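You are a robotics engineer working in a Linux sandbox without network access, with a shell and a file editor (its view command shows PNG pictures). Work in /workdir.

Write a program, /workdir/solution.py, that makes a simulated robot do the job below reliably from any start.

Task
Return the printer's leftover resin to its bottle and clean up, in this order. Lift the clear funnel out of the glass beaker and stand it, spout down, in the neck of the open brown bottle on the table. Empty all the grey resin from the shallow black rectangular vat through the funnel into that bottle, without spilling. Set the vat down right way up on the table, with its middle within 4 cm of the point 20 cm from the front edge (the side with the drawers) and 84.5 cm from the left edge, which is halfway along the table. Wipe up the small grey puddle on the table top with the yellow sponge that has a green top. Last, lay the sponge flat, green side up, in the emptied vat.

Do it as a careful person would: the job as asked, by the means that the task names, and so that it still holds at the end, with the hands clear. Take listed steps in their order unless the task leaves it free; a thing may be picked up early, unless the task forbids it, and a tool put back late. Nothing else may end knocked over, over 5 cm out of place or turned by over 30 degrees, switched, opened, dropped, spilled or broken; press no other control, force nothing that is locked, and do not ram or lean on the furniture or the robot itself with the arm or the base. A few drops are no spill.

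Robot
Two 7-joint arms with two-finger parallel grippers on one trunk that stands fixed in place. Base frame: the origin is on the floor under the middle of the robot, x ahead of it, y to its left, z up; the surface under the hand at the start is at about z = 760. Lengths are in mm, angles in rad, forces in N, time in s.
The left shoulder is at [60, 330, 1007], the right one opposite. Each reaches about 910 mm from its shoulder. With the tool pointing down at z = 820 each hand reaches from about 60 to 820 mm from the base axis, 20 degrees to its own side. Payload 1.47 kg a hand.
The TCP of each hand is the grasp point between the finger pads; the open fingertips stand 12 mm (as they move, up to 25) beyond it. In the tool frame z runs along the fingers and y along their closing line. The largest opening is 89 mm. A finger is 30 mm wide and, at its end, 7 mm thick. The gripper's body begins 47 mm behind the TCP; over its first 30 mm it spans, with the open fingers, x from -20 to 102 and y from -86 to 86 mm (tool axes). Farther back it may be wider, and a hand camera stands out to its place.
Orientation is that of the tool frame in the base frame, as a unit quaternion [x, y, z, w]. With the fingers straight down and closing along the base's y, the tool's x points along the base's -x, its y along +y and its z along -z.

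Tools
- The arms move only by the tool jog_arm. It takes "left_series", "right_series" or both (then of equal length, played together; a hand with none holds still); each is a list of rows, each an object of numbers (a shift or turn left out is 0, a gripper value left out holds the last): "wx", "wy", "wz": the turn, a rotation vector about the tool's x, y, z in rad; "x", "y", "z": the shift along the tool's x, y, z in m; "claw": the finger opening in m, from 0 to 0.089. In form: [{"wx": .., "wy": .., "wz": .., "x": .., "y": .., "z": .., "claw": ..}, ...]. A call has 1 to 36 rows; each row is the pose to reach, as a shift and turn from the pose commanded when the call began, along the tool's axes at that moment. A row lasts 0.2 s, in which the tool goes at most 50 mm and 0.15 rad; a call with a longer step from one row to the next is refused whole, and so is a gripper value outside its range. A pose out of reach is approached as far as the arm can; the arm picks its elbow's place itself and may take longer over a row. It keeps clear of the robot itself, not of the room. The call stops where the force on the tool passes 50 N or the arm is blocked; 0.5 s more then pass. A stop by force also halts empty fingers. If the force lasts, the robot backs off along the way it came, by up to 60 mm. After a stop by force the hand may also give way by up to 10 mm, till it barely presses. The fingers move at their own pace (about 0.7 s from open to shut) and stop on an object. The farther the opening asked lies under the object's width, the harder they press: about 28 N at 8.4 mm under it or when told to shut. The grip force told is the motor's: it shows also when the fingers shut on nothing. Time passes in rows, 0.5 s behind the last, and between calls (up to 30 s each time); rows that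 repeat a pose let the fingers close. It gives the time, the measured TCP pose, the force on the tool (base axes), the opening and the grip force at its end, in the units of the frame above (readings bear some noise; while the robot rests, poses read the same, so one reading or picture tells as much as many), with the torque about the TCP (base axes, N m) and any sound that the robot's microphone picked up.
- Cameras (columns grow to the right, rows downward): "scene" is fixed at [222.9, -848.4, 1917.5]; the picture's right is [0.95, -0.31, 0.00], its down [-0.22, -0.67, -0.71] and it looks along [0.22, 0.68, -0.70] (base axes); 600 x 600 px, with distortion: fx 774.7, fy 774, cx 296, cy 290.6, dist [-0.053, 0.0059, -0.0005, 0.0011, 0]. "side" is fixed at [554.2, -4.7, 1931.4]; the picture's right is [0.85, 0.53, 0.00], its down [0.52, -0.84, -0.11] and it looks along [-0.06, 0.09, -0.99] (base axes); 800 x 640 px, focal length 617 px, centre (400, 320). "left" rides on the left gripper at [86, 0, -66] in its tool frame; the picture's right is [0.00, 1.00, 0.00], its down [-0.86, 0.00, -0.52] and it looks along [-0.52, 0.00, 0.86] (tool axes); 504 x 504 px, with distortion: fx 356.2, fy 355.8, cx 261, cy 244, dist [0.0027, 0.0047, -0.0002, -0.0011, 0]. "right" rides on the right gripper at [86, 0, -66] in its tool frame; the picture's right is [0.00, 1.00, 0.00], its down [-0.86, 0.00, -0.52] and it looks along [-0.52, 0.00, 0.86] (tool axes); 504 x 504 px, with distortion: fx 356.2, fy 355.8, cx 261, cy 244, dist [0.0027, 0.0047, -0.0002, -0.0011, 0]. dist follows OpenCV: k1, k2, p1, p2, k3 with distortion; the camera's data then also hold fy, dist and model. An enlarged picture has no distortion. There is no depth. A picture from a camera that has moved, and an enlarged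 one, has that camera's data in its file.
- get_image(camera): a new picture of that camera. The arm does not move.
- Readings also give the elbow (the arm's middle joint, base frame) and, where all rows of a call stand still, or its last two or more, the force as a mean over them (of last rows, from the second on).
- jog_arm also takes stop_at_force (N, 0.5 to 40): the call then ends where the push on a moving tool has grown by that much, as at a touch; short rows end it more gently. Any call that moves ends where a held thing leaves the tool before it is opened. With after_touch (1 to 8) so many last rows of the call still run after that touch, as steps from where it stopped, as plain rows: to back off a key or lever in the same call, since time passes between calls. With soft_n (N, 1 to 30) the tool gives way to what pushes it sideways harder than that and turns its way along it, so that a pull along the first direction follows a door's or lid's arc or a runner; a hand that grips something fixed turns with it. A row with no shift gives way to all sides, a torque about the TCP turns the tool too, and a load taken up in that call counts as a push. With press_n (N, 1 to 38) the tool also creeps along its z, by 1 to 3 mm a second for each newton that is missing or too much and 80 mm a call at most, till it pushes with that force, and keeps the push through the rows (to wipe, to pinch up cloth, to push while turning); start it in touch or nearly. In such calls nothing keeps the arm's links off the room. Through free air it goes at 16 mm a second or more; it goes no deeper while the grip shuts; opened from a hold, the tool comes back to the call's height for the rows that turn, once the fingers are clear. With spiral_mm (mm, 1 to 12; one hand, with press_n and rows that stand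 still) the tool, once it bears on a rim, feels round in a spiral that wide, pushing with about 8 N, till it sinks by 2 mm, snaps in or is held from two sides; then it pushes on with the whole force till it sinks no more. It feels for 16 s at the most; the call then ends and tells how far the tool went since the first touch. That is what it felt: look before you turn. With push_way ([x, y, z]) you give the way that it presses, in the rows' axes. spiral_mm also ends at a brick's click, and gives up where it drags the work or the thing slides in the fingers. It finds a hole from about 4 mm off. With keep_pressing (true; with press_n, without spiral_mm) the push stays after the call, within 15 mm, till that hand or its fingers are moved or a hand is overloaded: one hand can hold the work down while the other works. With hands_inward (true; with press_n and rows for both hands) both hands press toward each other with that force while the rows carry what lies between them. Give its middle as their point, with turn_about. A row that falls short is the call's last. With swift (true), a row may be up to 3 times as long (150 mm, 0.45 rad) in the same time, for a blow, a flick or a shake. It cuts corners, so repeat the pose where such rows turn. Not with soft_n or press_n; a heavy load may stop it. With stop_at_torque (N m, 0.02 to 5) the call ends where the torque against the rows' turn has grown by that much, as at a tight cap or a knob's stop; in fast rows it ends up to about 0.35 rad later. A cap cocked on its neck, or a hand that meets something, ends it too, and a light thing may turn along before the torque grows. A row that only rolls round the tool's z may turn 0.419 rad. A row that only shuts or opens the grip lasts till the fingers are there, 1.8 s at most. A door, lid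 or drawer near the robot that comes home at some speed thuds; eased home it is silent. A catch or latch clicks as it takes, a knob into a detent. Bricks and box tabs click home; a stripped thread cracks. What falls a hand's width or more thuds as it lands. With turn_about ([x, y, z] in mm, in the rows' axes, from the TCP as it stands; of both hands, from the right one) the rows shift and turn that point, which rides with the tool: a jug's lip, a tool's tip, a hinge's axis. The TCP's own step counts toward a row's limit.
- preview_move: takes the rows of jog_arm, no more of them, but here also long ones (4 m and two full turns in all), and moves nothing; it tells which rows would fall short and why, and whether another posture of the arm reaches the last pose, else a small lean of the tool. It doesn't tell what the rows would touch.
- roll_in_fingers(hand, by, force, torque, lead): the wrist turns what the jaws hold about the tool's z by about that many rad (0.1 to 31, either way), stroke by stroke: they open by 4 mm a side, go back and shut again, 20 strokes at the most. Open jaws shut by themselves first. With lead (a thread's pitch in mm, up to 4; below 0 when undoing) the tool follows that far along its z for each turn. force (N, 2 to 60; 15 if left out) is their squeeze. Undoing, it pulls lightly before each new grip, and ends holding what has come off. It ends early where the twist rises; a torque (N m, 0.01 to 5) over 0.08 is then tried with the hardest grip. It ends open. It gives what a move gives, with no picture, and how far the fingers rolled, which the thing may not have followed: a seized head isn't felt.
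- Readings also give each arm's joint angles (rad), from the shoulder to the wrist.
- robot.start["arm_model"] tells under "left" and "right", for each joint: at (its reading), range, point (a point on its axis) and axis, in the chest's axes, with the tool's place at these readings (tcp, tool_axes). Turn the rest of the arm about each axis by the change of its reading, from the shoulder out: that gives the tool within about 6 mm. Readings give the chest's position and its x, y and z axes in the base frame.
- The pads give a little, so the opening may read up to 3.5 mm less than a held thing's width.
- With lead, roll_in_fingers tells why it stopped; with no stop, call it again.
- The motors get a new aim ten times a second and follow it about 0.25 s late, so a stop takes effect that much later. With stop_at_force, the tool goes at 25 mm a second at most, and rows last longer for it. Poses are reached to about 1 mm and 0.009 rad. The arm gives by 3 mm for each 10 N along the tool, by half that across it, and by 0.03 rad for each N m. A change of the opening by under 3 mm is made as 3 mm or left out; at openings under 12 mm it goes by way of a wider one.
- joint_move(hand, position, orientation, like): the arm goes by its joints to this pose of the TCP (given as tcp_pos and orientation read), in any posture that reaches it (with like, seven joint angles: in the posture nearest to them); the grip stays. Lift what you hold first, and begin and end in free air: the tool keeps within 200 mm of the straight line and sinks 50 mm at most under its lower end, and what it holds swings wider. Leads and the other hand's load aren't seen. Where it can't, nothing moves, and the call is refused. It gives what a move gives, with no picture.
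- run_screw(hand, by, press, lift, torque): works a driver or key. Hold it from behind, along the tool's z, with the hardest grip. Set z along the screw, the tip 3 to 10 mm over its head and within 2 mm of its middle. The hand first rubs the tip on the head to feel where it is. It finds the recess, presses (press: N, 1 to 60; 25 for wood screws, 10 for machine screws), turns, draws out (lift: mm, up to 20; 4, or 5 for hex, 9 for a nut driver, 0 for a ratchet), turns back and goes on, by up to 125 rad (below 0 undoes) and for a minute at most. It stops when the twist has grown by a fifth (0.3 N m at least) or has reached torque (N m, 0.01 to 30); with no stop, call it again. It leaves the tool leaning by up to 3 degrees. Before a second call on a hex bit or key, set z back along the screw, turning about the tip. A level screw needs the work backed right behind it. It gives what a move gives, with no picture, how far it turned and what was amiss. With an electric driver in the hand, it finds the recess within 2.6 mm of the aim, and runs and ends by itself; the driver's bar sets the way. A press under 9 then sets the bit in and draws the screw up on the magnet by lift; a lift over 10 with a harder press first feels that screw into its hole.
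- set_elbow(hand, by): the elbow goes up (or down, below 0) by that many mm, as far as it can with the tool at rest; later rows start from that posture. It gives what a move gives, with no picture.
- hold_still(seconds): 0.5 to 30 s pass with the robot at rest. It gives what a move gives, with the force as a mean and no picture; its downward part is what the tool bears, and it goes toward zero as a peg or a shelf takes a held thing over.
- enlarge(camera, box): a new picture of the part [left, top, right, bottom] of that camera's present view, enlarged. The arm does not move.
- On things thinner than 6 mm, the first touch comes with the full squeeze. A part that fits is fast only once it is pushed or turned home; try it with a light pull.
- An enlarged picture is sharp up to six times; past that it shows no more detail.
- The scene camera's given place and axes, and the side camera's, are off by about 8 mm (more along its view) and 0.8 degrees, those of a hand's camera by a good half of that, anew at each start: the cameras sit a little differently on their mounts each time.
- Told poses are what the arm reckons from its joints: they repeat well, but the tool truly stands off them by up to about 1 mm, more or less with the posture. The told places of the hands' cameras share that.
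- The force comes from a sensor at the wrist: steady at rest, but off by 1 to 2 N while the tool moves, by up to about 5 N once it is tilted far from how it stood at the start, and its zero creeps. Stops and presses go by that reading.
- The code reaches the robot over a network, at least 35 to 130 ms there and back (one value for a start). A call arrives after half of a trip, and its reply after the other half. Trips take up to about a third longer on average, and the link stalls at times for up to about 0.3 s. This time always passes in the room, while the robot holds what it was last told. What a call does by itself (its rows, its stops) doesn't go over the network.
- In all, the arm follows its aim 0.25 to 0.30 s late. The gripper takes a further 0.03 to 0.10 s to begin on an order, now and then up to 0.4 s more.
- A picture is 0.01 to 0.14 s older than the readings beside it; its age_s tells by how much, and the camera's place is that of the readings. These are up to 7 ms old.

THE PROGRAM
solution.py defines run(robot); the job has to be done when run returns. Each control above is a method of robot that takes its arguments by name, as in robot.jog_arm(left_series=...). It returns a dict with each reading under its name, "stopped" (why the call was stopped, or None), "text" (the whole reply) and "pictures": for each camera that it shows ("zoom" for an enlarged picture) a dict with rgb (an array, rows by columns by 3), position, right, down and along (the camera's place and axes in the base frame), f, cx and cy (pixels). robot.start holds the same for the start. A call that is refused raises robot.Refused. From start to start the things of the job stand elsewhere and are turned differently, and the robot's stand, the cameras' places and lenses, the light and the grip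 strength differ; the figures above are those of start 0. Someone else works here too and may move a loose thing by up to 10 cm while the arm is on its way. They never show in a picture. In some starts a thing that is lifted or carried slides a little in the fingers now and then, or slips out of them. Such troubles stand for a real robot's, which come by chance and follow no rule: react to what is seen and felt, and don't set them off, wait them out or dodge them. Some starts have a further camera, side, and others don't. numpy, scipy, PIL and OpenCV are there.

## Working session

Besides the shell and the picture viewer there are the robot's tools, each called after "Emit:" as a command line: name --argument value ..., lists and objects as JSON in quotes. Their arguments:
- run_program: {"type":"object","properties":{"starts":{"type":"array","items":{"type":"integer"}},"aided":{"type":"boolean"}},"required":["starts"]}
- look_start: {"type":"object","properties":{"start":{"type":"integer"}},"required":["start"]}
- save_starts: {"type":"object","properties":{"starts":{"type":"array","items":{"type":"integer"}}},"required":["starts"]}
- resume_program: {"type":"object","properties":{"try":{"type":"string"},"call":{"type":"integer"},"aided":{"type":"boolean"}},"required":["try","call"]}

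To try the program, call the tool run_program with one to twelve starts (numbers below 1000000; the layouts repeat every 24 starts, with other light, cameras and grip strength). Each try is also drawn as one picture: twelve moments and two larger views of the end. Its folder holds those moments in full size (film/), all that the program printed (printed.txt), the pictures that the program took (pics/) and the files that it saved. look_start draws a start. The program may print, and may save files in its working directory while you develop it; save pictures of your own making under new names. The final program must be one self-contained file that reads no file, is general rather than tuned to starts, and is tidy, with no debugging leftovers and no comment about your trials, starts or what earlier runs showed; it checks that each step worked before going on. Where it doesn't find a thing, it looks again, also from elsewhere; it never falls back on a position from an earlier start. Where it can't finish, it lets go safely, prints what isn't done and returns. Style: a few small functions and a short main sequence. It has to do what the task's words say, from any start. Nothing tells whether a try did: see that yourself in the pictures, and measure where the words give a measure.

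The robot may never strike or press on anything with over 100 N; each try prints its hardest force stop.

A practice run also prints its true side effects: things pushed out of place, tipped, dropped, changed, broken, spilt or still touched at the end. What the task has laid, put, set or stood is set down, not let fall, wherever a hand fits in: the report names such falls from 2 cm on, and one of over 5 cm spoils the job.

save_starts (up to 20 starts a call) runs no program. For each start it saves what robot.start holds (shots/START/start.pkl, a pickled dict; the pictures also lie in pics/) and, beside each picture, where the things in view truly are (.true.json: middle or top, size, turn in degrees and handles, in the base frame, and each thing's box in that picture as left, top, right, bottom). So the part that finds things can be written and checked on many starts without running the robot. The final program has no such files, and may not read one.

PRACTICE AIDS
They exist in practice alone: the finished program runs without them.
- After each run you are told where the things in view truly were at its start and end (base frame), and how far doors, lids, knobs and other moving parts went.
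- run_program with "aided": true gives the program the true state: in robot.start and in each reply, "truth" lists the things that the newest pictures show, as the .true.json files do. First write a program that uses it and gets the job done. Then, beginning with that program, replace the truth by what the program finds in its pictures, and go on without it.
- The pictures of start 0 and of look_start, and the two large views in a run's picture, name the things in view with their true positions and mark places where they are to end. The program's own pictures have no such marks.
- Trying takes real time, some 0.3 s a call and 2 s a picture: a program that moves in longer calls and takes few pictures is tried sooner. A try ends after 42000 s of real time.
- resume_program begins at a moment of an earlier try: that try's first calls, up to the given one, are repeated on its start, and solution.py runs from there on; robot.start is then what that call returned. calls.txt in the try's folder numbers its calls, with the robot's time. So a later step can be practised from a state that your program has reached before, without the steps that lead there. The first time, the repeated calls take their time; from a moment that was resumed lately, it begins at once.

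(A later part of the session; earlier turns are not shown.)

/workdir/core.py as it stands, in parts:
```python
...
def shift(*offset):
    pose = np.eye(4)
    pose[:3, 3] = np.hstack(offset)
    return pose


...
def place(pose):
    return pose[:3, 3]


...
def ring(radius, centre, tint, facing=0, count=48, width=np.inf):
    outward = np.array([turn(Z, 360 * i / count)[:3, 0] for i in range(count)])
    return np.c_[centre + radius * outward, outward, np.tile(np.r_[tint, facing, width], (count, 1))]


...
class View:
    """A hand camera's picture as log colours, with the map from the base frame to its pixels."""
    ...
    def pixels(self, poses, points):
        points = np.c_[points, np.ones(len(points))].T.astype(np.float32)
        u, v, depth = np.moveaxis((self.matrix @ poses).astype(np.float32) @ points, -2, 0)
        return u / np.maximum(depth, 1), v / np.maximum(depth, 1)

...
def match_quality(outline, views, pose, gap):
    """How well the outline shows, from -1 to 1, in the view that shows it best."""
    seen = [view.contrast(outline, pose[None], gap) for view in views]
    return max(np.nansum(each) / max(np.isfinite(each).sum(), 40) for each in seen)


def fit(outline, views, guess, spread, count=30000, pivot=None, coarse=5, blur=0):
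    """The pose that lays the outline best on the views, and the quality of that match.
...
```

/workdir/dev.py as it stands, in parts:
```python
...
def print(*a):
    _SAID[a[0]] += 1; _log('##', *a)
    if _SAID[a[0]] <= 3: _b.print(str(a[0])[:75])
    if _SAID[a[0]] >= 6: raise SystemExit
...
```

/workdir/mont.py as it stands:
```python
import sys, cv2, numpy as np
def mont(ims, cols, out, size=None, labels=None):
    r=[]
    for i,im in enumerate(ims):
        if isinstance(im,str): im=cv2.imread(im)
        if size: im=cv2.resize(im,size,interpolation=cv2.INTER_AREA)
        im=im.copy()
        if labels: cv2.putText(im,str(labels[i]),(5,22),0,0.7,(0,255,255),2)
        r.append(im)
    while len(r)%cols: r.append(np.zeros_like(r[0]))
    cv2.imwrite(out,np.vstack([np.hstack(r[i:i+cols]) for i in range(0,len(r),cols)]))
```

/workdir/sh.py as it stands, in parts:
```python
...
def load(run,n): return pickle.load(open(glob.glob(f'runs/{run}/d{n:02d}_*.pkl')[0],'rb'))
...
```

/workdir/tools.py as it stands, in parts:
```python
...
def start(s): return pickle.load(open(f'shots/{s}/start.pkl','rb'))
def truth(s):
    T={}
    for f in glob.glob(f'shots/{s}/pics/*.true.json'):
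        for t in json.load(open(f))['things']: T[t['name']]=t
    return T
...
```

```bash
cd /workdir; python - <<'E'
import glob,pickle,numpy as np,re
run='runs/016_start1'
for f in sorted(glob.glob(run+'/d*.pkl')):
    T=pickle.load(open(f,'rb'))['truth']
    o={k:{a:b for a,b in T[k].items() if a in('centre','size','yaw','tilt')} for k in T if 'lamp' in k}
    if o: print(f[-22:],o)
E
grep '^  [lr] \|^look' runs/016_start1/log.txt | cut -c1-130 | head -90
```

```text
1/d09_stand_funnel.pkl {'lamp swing arm': {'centre': [782.0, -320.0, 1241.0]}, 'right vat clamp': {'centre': [954.0, 264.0, 917.0]}}
016_start1/d10_put.pkl {'right vat clamp': {'centre': [954.0, 264.0, 917.0]}, 'lamp swing arm': {'centre': [782.0, -320.0, 1241.0]}}
d16_check_vat_grip.pkl {'lamp swing arm': {'centre': [784.0, -330.0, 1242.0]}, 'table lamp': {'centre': [994.0, -256.0, 952.0], 'size': [136.0, 136.0, 384.0], 'yaw': -88.0, 'tilt': 0}, 'lamp button': {'centre': [954.0, -275.0, 779.0]}}
art1/d17_empty_vat.pkl {'lamp swing arm': {'centre': [783.0, -330.0, 1242.0]}, 'table lamp': {'centre': [993.0, -256.0, 952.0], 'size': [136.0, 136.0, 384.0], 'yaw': -88.0, 'tilt': 0}}
art1/d18_empty_vat.pkl {'lamp swing arm': {'centre': [783.0, -330.0, 1242.0]}, 'table lamp': {'centre': [993.0, -256.0, 952.0], 'size': [136.0, 136.0, 384.0], 'yaw': -88.0, 'tilt': 0}, 'lamp button': {'centre': [954.0, -275.0, 779.0]}}
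art1/d19_empty_vat.pkl {'lamp swing arm': {'centre': [784.0, -331.0, 1242.0]}, 'table lamp': {'centre': [993.0, -256.0, 952.0], 'size': [136.0, 136.0, 384.0], 'yaw': -87.0, 'tilt': 0}, 'lamp button': {'centre': [954.0, -275.0, 779.0]}}
art1/d20_empty_vat.pkl {'lamp swing arm': {'centre': [765.0, -341.0, 1234.0]}, 'table lamp': {'centre': [984.0, -255.0, 955.0], 'size': [136.0, 136.0, 384.0], 'yaw': -85.0, 'tilt': 3}, 'lamp button': {'centre': [953.0, -275.0, 780.0]}}
art1/d21_empty_vat.pkl {'lamp swing arm': {'centre': [827.0, -331.0, 1241.0]}, 'table lamp': {'centre': [1034.0, -248.0, 952.0], 'size': [136.0, 136.0, 384.0], 'yaw': -85.0, 'tilt': 0}}
_start1/d22_drains.pkl {'lamp swing arm': {'centre': [827.0, -331.0, 1241.0]}, 'table lamp': {'centre': [1034.0, -248.0, 952.0], 'size': [136.0, 136.0, 384.0], 'yaw': -85.0, 'tilt': 0}}
_start1/d23_drains.pkl {'lamp swing arm': {'centre': [827.0, -331.0, 1241.0]}, 'table lamp': {'centre': [1034.0, -248.0, 952.0], 'size': [136.0, 136.0, 384.0], 'yaw': -85.0, 'tilt': 0}}
_start1/d24_drains.pkl {'lamp swing arm': {'centre': [827.0, -331.0, 1241.0]}, 'table lamp': {'centre': [1034.0, -248.0, 952.0], 'size': [136.0, 136.0, 384.0], 'yaw': -85.0, 'tilt': 0}}
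_start1/d25_drains.pkl {'lamp swing arm': {'centre': [827.0, -331.0, 1241.0]}, 'table lamp': {'centre': [1034.0, -248.0, 952.0], 'size': [136.0, 136.0, 384.0], 'yaw': -85.0, 'tilt': 0}}
_start1/d26_drains.pkl {'lamp swing arm': {'centre': [827.0, -331.0, 1241.0]}, 'table lamp': {'centre': [1034.0, -248.0, 952.0], 'size': [136.0, 136.0, 384.0], 'yaw': -85.0, 'tilt': 0}}
tart1/d28_approach.pkl {'right vat clamp': {'centre': [954.0, 264.0, 917.0]}}
  l 0.0 [ 289  139 1306] w88.8 g0.0 F[0. 0. 0.] q[ 0.8 -0.3 -0.1  1.3 -0.   2.1 -2.4] 
  r 0.0 [ 380  -96 1179] w88.8 g0.0 F[0. 0. 0.] q[ 0.8 -0.2 -0.1  1.6 -0.   1.7 -2.5] 
  l 7.9 [ 270  520 1077] w88.8 g0.1 F[-0.3 -0.7  0. ] q[-0.5 -1.  -0.1  2.6 -0.1  1.2  0.1] 
  l 9.1 [ 270  520 1078] w88.8 g0.1 F[-0.2 -0.6  0.2] q[-0.5 -1.  -0.1  2.6 -0.1  1.2  0.1] 
  r 17.0 [ 270 -520 1077] w88.8 g0.0 F[ 0.4 -0.2 -0.7] q[-0.5 -1.  -0.1  2.6 -0.1  1.2  0.1] 
  r 18.2 [ 270 -519 1077] w88.8 g0.0 F[ 0.4 -0.2 -0.5] q[-0.5 -1.  -0.1  2.6 -0.1  1.2  0.1] 
  l 22.5 [ 500  170 1130] w88.8 g0.1 F[-0.4  0.   0.1] q[ 0.1 -0.6  0.2  2.5  0.3  0.4 -0.2] 
look 1 survey fun[540 296 831] t0 res[ 607 -162  773] t0 gre[783 -30 844] t0 spo[684 201 776] tNone
  l 25.5 [ 330  261 1150] w88.8 g0.0 F[-0.3  0.1  0.2] q[ 0.1 -1.2  0.1  2.6  0.2  1.1 -0.2] 
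look 2 survey 
  l 29.1 [ 330  560 1152] w88.8 g0.1 F[-0.4 -0.7  0.1] q[-0.6 -0.9 -0.1  2.5 -0.1  1.   0.1] 
look 3 survey 
  l 31.9 [ 270  520 1078] w88.8 g0.0 F[-0.1 -0.3  0. ] q[-0.6 -1.  -0.1  2.6 -0.1  1.2  0.1] 
  r 36.5 [ 400   10 1133] w88.8 g0.0 F[-0.2  0.2  1.2] q[ 0.4 -0.6  0.4  2.5  0.6  0.3 -0.4] 
look 4 survey 
  r 39.4 [ 350 -170 1121] w88.8 g0.1 F[0.3 0.1 0.6] q[ 0.2 -1.2  0.2  2.7  0.4  0.8 -0.3] 
look 5 survey 
  r 73.6 [ 270 -520 1078] w88.8 g0.1 F[ 0.4  0.1 -0.5] q[-0.6 -1.  -0.1  2.6 -0.1  1.2  0.1] 
  l 77.6 [ 456  305 1072] w31.7 g0.1 F[-0.1  0.   0.1] q[-0.5 -0.8  0.5  2.5  0.5  0.9  1.2] 
look 6 approach 
  l 84.2 [456 304 941] w31.7 g0.0 F[-0.1 -0.4  0.5] q[-0.4 -0.6  0.6  2.8  0.8  0.4  1. ] 
look 7 approach 
  l 88.4 [494 303 883] w31.7 g0.1 F[-0.2 -0.3  0.4] q[-0.5 -0.2  0.7  2.7  0.8  0.1  1. ] 
look 8 approach 
  l 90.4 [494 303 884] w5.1 g26.5 F[ 0.4 -0.1  1. ] q[-0.5 -0.2  0.7  2.7  0.8  0.1  1. ] 
  l 93.8 [ 494  303 1059] w5.1 g26.5 F[ 0.  -0.4  0.2] q[-0.6 -0.6  0.6  2.5  0.5  0.7  1.2] 
  l 100.9 [ 743   -7 1053] w5.1 g26.1 F[0.1 0.  0.3] q[-0.   0.8  0.9  1.1 -0.7  1.   1.9] 
look 9 stand_funnel fun[ 781  -33 1001] t1
  l 103.2 [ 741  -12 1055] w5.1 g26.6 F[ 0.1 -0.1  0.3] q[ 0.   0.8  0.8  1.1 -0.8  1.   2. ] 
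  l 106.5 [ 740  -11 1004] w5.1 g26.4 F[0.  0.  0.5] q[-0.   0.8  0.8  1.2 -0.8  0.9  2.1] 
  l 110.6 [741 -11 986] w5.1 g26.5 F[-0.1  0.3  1.2] q[-0.   0.8  0.8  1.2 -0.8  0.8  2.1] ['stopped in row 17 (left hand): the fo
  l 112.0 [740 -11 986] w25.9 g0.0 F[0.1 0.3 0.6] q[-0.   0.8  0.8  1.2 -0.8  0.8  2.1] 
  l 113.9 [735  -8 996] w25.9 g0.1 F[0.  0.1 0.5] q[-0.   0.8  0.8  1.3 -0.8  0.8  2.1] 
  l 115.3 [734  -8 996] w40.0 g0.1 F[0.1 0.2 0.5] q[-0.   0.8  0.8  1.3 -0.8  0.8  2.1] 
  l 117.6 [ 705    4 1047] w40.0 g0.1 F[0.1 0.2 0.4] q[-0.1  0.6  0.9  1.4 -0.7  0.9  2. ] 
look 10 put fun[781 -34 934] t0
  l 123.5 [ 270  520 1075] w40.0 g0.1 F[-0.2 -0.2  0.6] q[-2.6  1.4  2.6  2.5 -0.9  1.8  0.9] 
  l 128.1 [ 270  520 1077] w40.0 g0.1 F[-0.2 -0.4  0.9] q[-0.3 -1.  -0.3  2.6 -0.3  1.3  0.3] 
  r 132.9 [467 -94 981] w32.0 g0.1 F[ 0.5 -0.2 -0.4] q[-0.6 -0.7  1.2  2.4  0.2  0.5  0.8] 
look 11 approach 
  r 141.6 [571 -95 850] w32.0 g0.0 F[ 0.4 -0.3 -0.6] q[-1.4 -0.7  2.   2.3  0.3  0.2  0.8] 
look 12 approach 
  r 146.4 [ 612 -109  798] w32.0 g0.0 F[ 0.5 -0.4 -0.5] q[-1.7 -0.8  2.2  2.1  0.3  0.1  0.8] 
look 13 approach 
  r 149.3 [ 612 -110  798] w8.0 g27.9 F[ 0.7 -1.6 -0.5] q[-1.7 -0.8  2.2  2.2  0.3  0.1  0.8] 
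  r 151.7 [ 612 -110  818] w8.0 g28.4 F[ 0.5 -0.3 -4.5] q[-1.7 -0.8  2.2  2.2  0.3  0.1  0.8] 
  r 154.8 [ 612 -109  918] w8.0 g27.9 F[ 0.7 -0.2 -4.6] q[-1.5 -0.7  1.9  2.1  0.2  0.3  0.8] 
look 14 check_vat_grip res[ 607 -162  893] t1
  r 161.0 [ 451  -48 1046] w8.0 g28.0 F[ 0.1  0.  -3.7] q[-0.1 -0.5  0.7  2.5  0.3  0.4  0. ] 
look 15 check_vat_grip res[ 480  -92 1021] t1
  r 168.7 [ 730 -123 1047] w8.0 g27.5 F[ 0.1  0.1 -3.5] q[-0.2  0.4  0.6  1.7 -0.3  0.4  0.1] ['the right wrist leant on something
look 16 check_vat_grip res[ 760 -166 1021] t1
  r 172.2 [ 700  -66 1048] w8.0 g28.0 F[ 0.4  0.  -3.3] q[-0.1  0.3  0.6  1.7 -0.4  0.4  0.2] ['the right wrist leant on something
  r 176.0 [ 714  -79 1050] w8.0 g27.5 F[ 0.1  0.1 -3.4] q[-0.1  0.4  0.6  1.5 -0.4  0.7 -0.1] 
look 17 empty_vat res[ 754 -118 1033] t15
  r 185.0 [ 737  -93 1058] w8.0 g28.2 F[ 0.2  0.2 -3. ] q[-0.1  0.6  0.7  1.3 -0.5  0.9 -0.7] 
look 18 empty_vat res[ 791 -114 1050] t29
  r 193.9 [ 757  -94 1064] w8.0 g28.1 F[ 0.2  0.2 -3.1] q[-0.2  0.6  0.8  1.3 -0.6  0.9 -1.1] ['the right forearm leant on somethi
look 19 empty_vat res[ 815  -92 1066] t45
  r 200.8 [ 760  -85 1084] w8.0 g27.5 F[ 0.2  0.  -2.9] q[-0.3  0.6  0.8  1.5 -0.7  0.5 -1.4] ['the right forearm leant on somethi
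look 20 empty_vat res[ 809  -60 1102] t66
  r 208.2 [ 749  -91 1041] w8.0 g28.2 F[-0.3  0.5 -2.7] q[-0.1  0.5  0.3  1.7 -1.5 -0.  -0.9] ['the right forearm leant on somethi
look 21 empty_vat res[ 785  -57 1067] t86
look 22 drains 
look 23 drains 
look 24 drains 
look 25 drains 
look 26 drains 
  r 250.6 [ 701  -67 1050] w8.0 g28.0 F[ 0.3  0.  -2.7] q[-0.1  0.3  0.5  1.7 -0.3  0.4  0.2] ['hardest press of base, trunk or ar
  r 258.4 [457 -45 952] w8.0 g27.7 F[ 0.3 -0.1 -3. ] q[-0.3 -0.3  0.9  2.6 -0.3  0.1  0.7] ['hardest press of base, trunk or arm s
  r 261.1 [457 -45 867] w8.0 g28.1 F[ 0.4 -0.1 -2.9] q[-1.  -0.4  1.7  2.6 -0.4 -0.2  0.9] ['hardest press of base, trunk or arm s
  r 264.3 [456 -45 816] w8.0 g27.6 F[ 0.2 -0.1 -2.8] q[-1.3 -0.5  2.   2.6 -0.3 -0.3  1. ] ['hardest press of base, trunk or arm s
  r 268.6 [456 -45 799] w8.0 g28.0 F[ 0.   0.  -1.9] q[-1.4 -0.6  2.   2.6 -0.3 -0.4  1. ] ['hardest press of base, trunk or arm s
  r 270.2 [456 -45 799] w27.5 g0.1 F[ 0.4 -0.1  0.4] q[-1.4 -0.6  2.   2.6 -0.3 -0.4  1. ] ['hardest press of base, trunk or arm s
  r 271.9 [449 -48 808] w27.5 g0.0 F[0.5 0.  0.4] q[-1.3 -0.6  2.   2.7 -0.3 -0.4  1. ] ['hardest press of base, trunk or arm so f
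  r 273.4 [449 -48 808] w41.6 g0.1 F[ 0.4 -0.1  0.2] q[-1.3 -0.6  2.   2.7 -0.3 -0.4  1. ] ['hardest press of base, trunk or arm s
  r 275.6 [412 -57 853] w41.6 g0.1 F[ 0.4 -0.1  0.1] q[-0.8 -0.4  1.5  2.8 -0.3 -0.2  0.9] ['hardest press of base, trunk or arm s
look 27 put res[480 -92 773] t0
  r 281.2 [656 143 986] w77.6 g0.0 F[-0.5  0.4  1.3] q[ 0.3  0.7  0.5  1.4  0.3  0.5 -0.9] ['hardest press of base, trunk or arm s
look 28 approach 
  r 287.9 [656 143 855] w77.6 g0.0 F[-0.4  0.2  1.3] q[ 0.2  0.9  0.5  1.5  0.3  0.2 -1. ] ['hardest press of base, trunk or arm s
look 29 approach 
  r 292.2 [676 188 806] w77.6 g0.0 F[-0.4  0.4  1.3] q[ 0.4  1.1  0.5  1.2  0.3  0.2 -0.9] ['hardest press of base, trunk or arm s
look 30 approach 
  r 294.3 [676 188 808] w44.8 g3.3 F[-0.7 -0.2  3.7] q[ 0.4  1.1  0.5  1.2  0.3  0.2 -0.9] ['hardest press of base, trunk or arm s
  r 299.5 [452  91 871] w44.5 g2.2 F[-0.4  0.3  1. ] q[ 0.5  0.3  0.5  2.1  2.1  0.  -2.3] ['hardest press of base, trunk or arm s
  r 302.8 [453  92 819] w44.5 g1.9 F[-0.4  0.3  1.1] q[ 0.7  0.4  0.2  2.   2.4  0.1 -2.6] ['hardest press of base, trunk or arm s
  r 305.7 [452  92 809] w44.8 g3.4 F[-0.4  0.2  2.9] q[ 0.7  0.4  0.2  2.   2.4  0.1 -2.6] ['hardest press of base, trunk or arm s
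  r 313.6 [457  80 804] w45.1 g3.3 F[-3.3  1.9  6. ] q[ 0.7  0.4  0.1  2.1  2.4  0.2 -2.5] ['hardest press of base, trunk or arm s
  r 321.4 [432  99 805] w44.8 g4.1 F[ 2.5 -0.5  5.7] q[ 0.9  0.4 -0.   2.1  2.5  0.2 -2.6] ['hardest press of base, trunk or arm s
```

View /workdir/runs/016_start1/film.png

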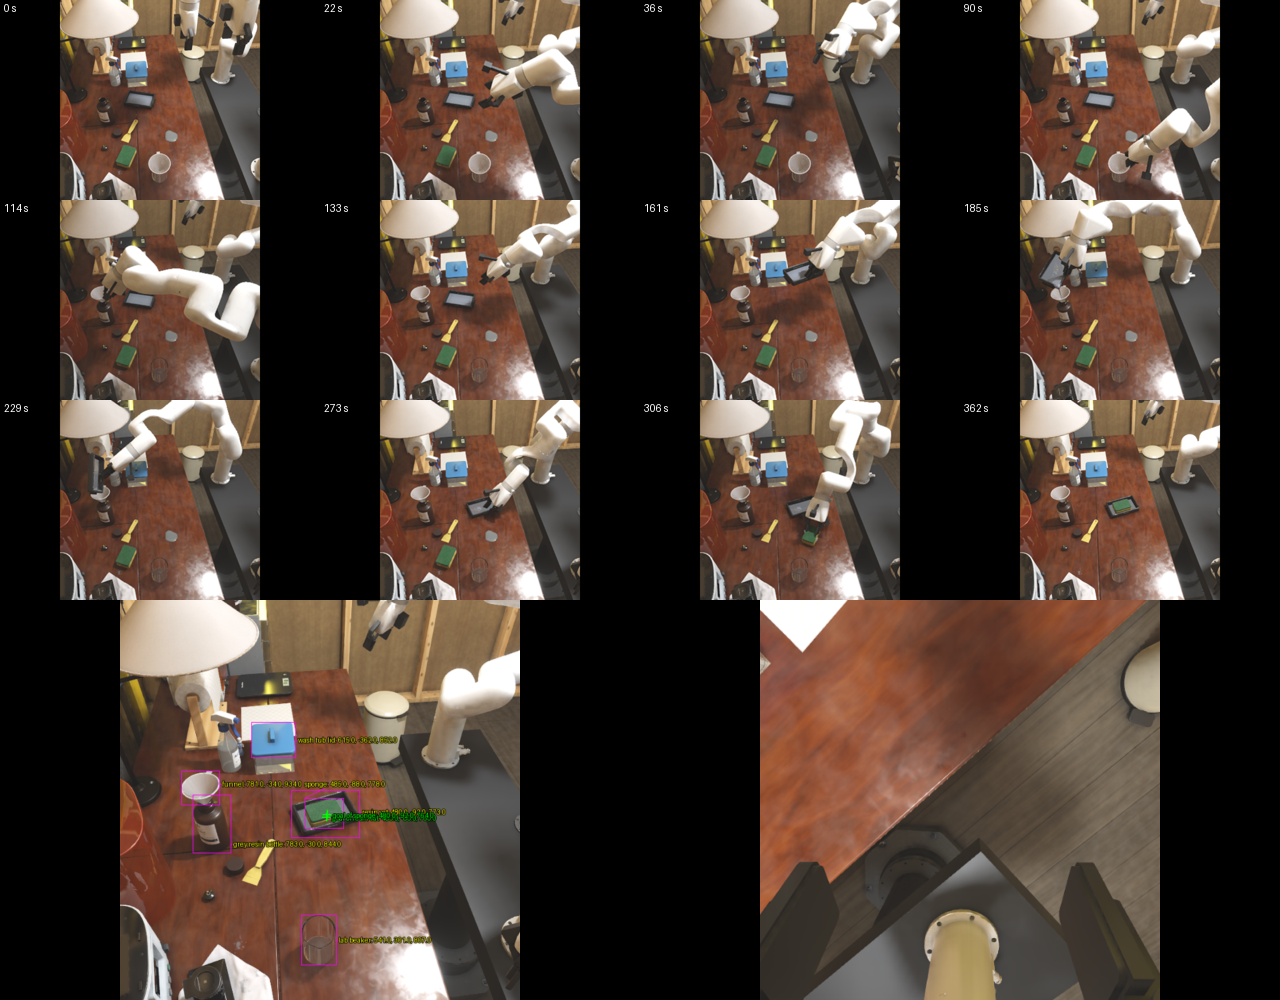

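```bash
cd /workdir && for r in runs/01[2-8]_start*; do m=$(grep -o "'the [a-z ]* leant on[^']*'\|'hardest press[^']*'" $r/log.txt | sort | uniq -c | cut -c1-140 | tail -4); [ -n "$m" ] && echo $r && echo "$m"; done; cat plan.py
```

```text
runs/016_start1
      1 'the right forearm leant on something, up to 49 N'
      1 'the right forearm leant on something, up to 6 N'
      1 'the right wrist leant on something, up to 5 N'
      1 'the right wrist leant on something, up to 7 N'
runs/016_start41
      1 'the right wrist leant on something, up to 28 N'
      1 'the right wrist leant on something, up to 5 N'
import sys
from core import *
from tools import start,truth
from vt import t_funnel,t_bottle,t_vat,t_sponge
class R:
    def __init__(s,n): s.start=start(n)
def job_of(n):
    T=truth(n); j=Job(R(n)); j.T=T
    j.at.update(funnel=t_funnel(T),bottle=t_bottle(T),vat=t_vat(T),sponge=t_sponge(T))
    j.at['goal']=shift(np.array(T['table top']['top'])+(-200,0,0)); return j
if __name__=='__main__':
  for n in range(24):
    j=job_of(n)
    c,arm,pose,grip=min(funnel_grasps(j),key=lambda g:g[0]); out='%2d F %s %3.0f'%(n,arm.side[0],c)
    j.at['beaker']=j.at['funnel']@shift(-19*Z); j.at['funnel']=shift(SEATED*Z)@j.at['bottle']
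    for tag in 'VG':
        c,arm,pose,grip=min(vat_grasps(j),key=lambda g:g[0]); P=pose@grip; rim=place(j.at['funnel'])
        sl=[min(arm.slack(pour_pose(arm,grip,rim,t),f) for t in range(0,91,15)) for f in (0,1)]
        out+=' | %s %s c%3.0f L%.0f sd%2d tw%3.0f sl%3.0f/%3.0f p%4.0f/%4.0f'%(tag,arm.side[0],c,slant(P[:3,2]),np.sign(grip[1,3]),arm.twist(P),arm.slack(P),arm.slack(P@shift(-70*Z)),*sl)
        j.arm=arm; j.at['vat']=j.vat_place()
    c,arm,pose,grip=min(sponge_grasps(j),key=lambda g:g[0]); P=pose@grip
    way=[P]+[shift(h*Z)@P@shift(-70*Z) for h in (0,65,130)]
    out+=' | S %s c%3.0f L%3.0f tw%4.0f sl%3.0f up%3.0f gaps %s'%(arm.side[0],c,np.degrees(np.arcsin(grip[0,2])),arm.twist(P),arm.slack(P),arm.slack(raised(P)),[int(min(clearance(w,*p) for w in way)) for p in j.posts()])
    print(out)grep: runs/014_start6/log.txt: No such file or directory
```

```bash
cd /workdir && python - <<'E'
import json,glob
for s in (0,1,13):
    seen={}
    for f in glob.glob(f'shots/{s}/pics/*.true.json'):
        d=json.load(open(f)); 
        for t in (d['things'] if isinstance(d,dict) and 'things' in d else d): seen[t['name']]=t
    for k,t in seen.items():
        if s==1 or 'lamp' in k or 'table top' in k: print(s,k,{a:b for a,b in t.items() if a in('centre','top','size','yaw')})
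E
python - <<'E'
from PIL import Image
ims=[Image.open(f'/workdir/shots/{s}/pics/000_{c}.png').resize((500,500)) for s,c in((1,'scene'),(13,'scene'),(0,'side'))]
o=Image.new('RGB',(1500,500)); [o.paste(i,(500*k,0)) for k,i in enumerate(ims)]; o.save('/workdir/v/a.png')
E
```

```text
0 table top {'top': [682.0, -137.0, 760.0], 'size': [1667.0, 775.0], 'yaw': -90.0}
1 funnel {'centre': [540.0, 296.0, 831.0], 'size': [97.0, 88.0, 86.0], 'yaw': -90.0}
1 resin vat {'centre': [607.0, -162.0, 773.0], 'size': [181.0, 110.0, 27.0], 'yaw': 162.0}
1 grey resin bottle {'centre': [783.0, -30.0, 844.0], 'size': [75.0, 75.0, 168.0], 'yaw': 145.0}
1 table top {'top': [683.0, -86.0, 760.0], 'size': [1667.0, 775.0], 'yaw': -90.0}
1 sponge {'centre': [684.0, 201.0, 776.0]}
1 vat {'top': [607.0, -162.0, 764.0], 'size': [150.0, 94.0], 'yaw': 162.0}
13 table top {'top': [682.0, -137.0, 760.0], 'size': [1667.0, 775.0], 'yaw': -90.0}
```

View /workdir/v/a.png

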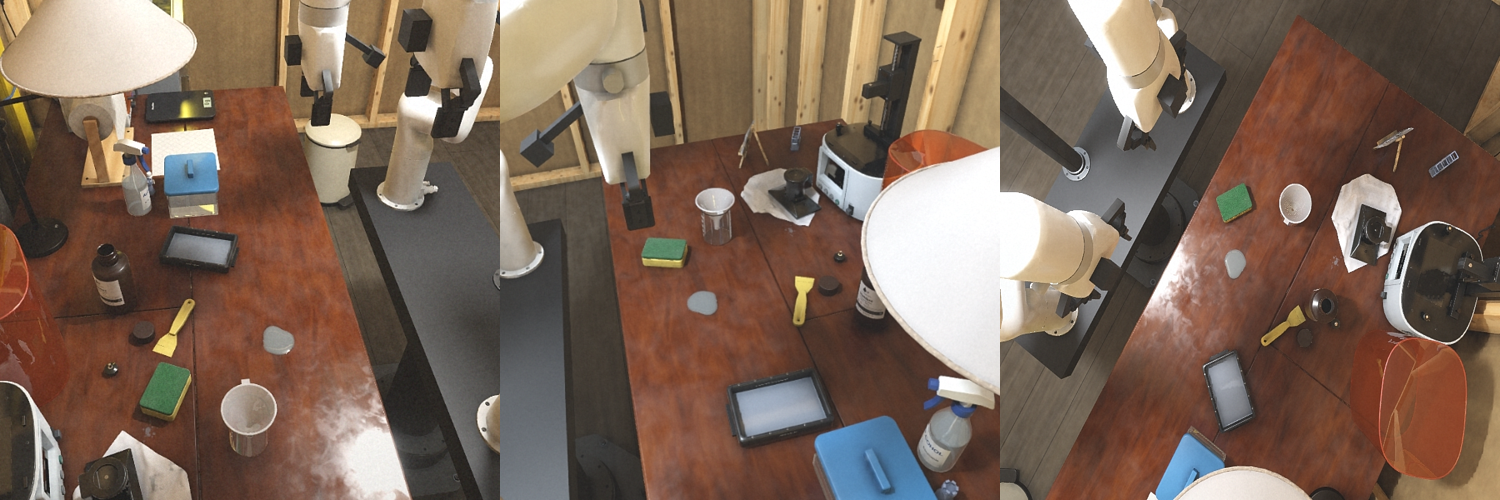

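```bash
cd /workdir && grep -n 'leant on' -B2 runs/016_start41/log.txt | cut -c1-190 | head -12; cat > lamp.py <<'E'
from core import *
from tools import start,truth
np.set_printoptions(precision=1,suppress=True)
views=[];ns=[]
for n in range(24):
    T=np.array(truth(n)['table top']['top']); T[2]=0
    for c in ('scene','side'):
        p=start(n)['pictures'].get(c)
        if p is None: continue
        p=dict(p); p['position']=np.array(p['position'])-T; views.append(View(p)); ns.append((n,c))
res=[]
for R in (150,165,180,195,210):
    ol=ring(R,0,-3*BLUE,count=96)
    P,q=fit(ol,views,shift(60,-260,1230),(120,120,120,0,0,0),3000,coarse=15,blur=8)
    s=sum(max(0,match_quality(ol,[v],P,8)) for v in views); print(R,place(P),q,s); res.append((s,R,P))
_,R,P=max(res,key=lambda r:r[0])
ims=[]
for v in views[:12]:
    im=np.nan_to_num(np.exp(v.colour)-10).clip(0,255).astype(np.uint8)[...,::-1].copy()
    for u,w in zip(*v.pixels(P,ring(R,0,BLUE,count=96)[:,:3])): cv2.circle(im,(int(u),int(w)),3,(0,0,255),-1)
    ims.append(cv2.resize(im,(350,350)))
cv2.imwrite('v/a.png',np.vstack([np.hstack(ims[i:i+4]) for i in (0,4,8)]))
E
python lamp.py
```

```text
285-  r 661.0 [ 301 -443 1073] w88.5 g0.1 F[ 0.   1.4 -0.1] q[ 2.1  1.1 -2.7  2.5  0.4  1.4 -0.6] 
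286-  r 663.0 [ 270 -520 1077] w88.5 g0.0 F[-0.1  1.1  0.1] q[ 1.9  1.1 -2.8  2.6  0.4  1.3 -0.4] 
287:  r 666.1 [ 297 -433 1066] w88.5 g0.0 F[0.6 1.1 0.4] q[ 1.3  0.1 -1.5  1.9 -0.2  2.2 -1.7] ['the right wrist leant on something, up to 28 N', 'stops so far: 1', 'stopped (right hand): th
288:  r 672.0 [ 271 -520 1077] w88.5 g0.0 F[ 0.1  1.5 -0.1] q[ 1.   1.4 -2.6  2.5  0.9  1.8 -1. ] ['the right wrist leant on something, up to 5 N', 'stops so far: 1']
150 [  51.  -199.4 1213.9] 0.8048482 16.749836636663776
165 [  63.3 -213.9 1210.4] 0.9120161367017169 18.392668210151097
180 [  76.7 -224.7 1208. ] 0.9490609 19.69859122014748
195 [  88.  -239.4 1207. ] 0.8673605 19.621803955074245
210 [  99.7 -252.8 1206.2] 0.7318991 17.949410985938144
```

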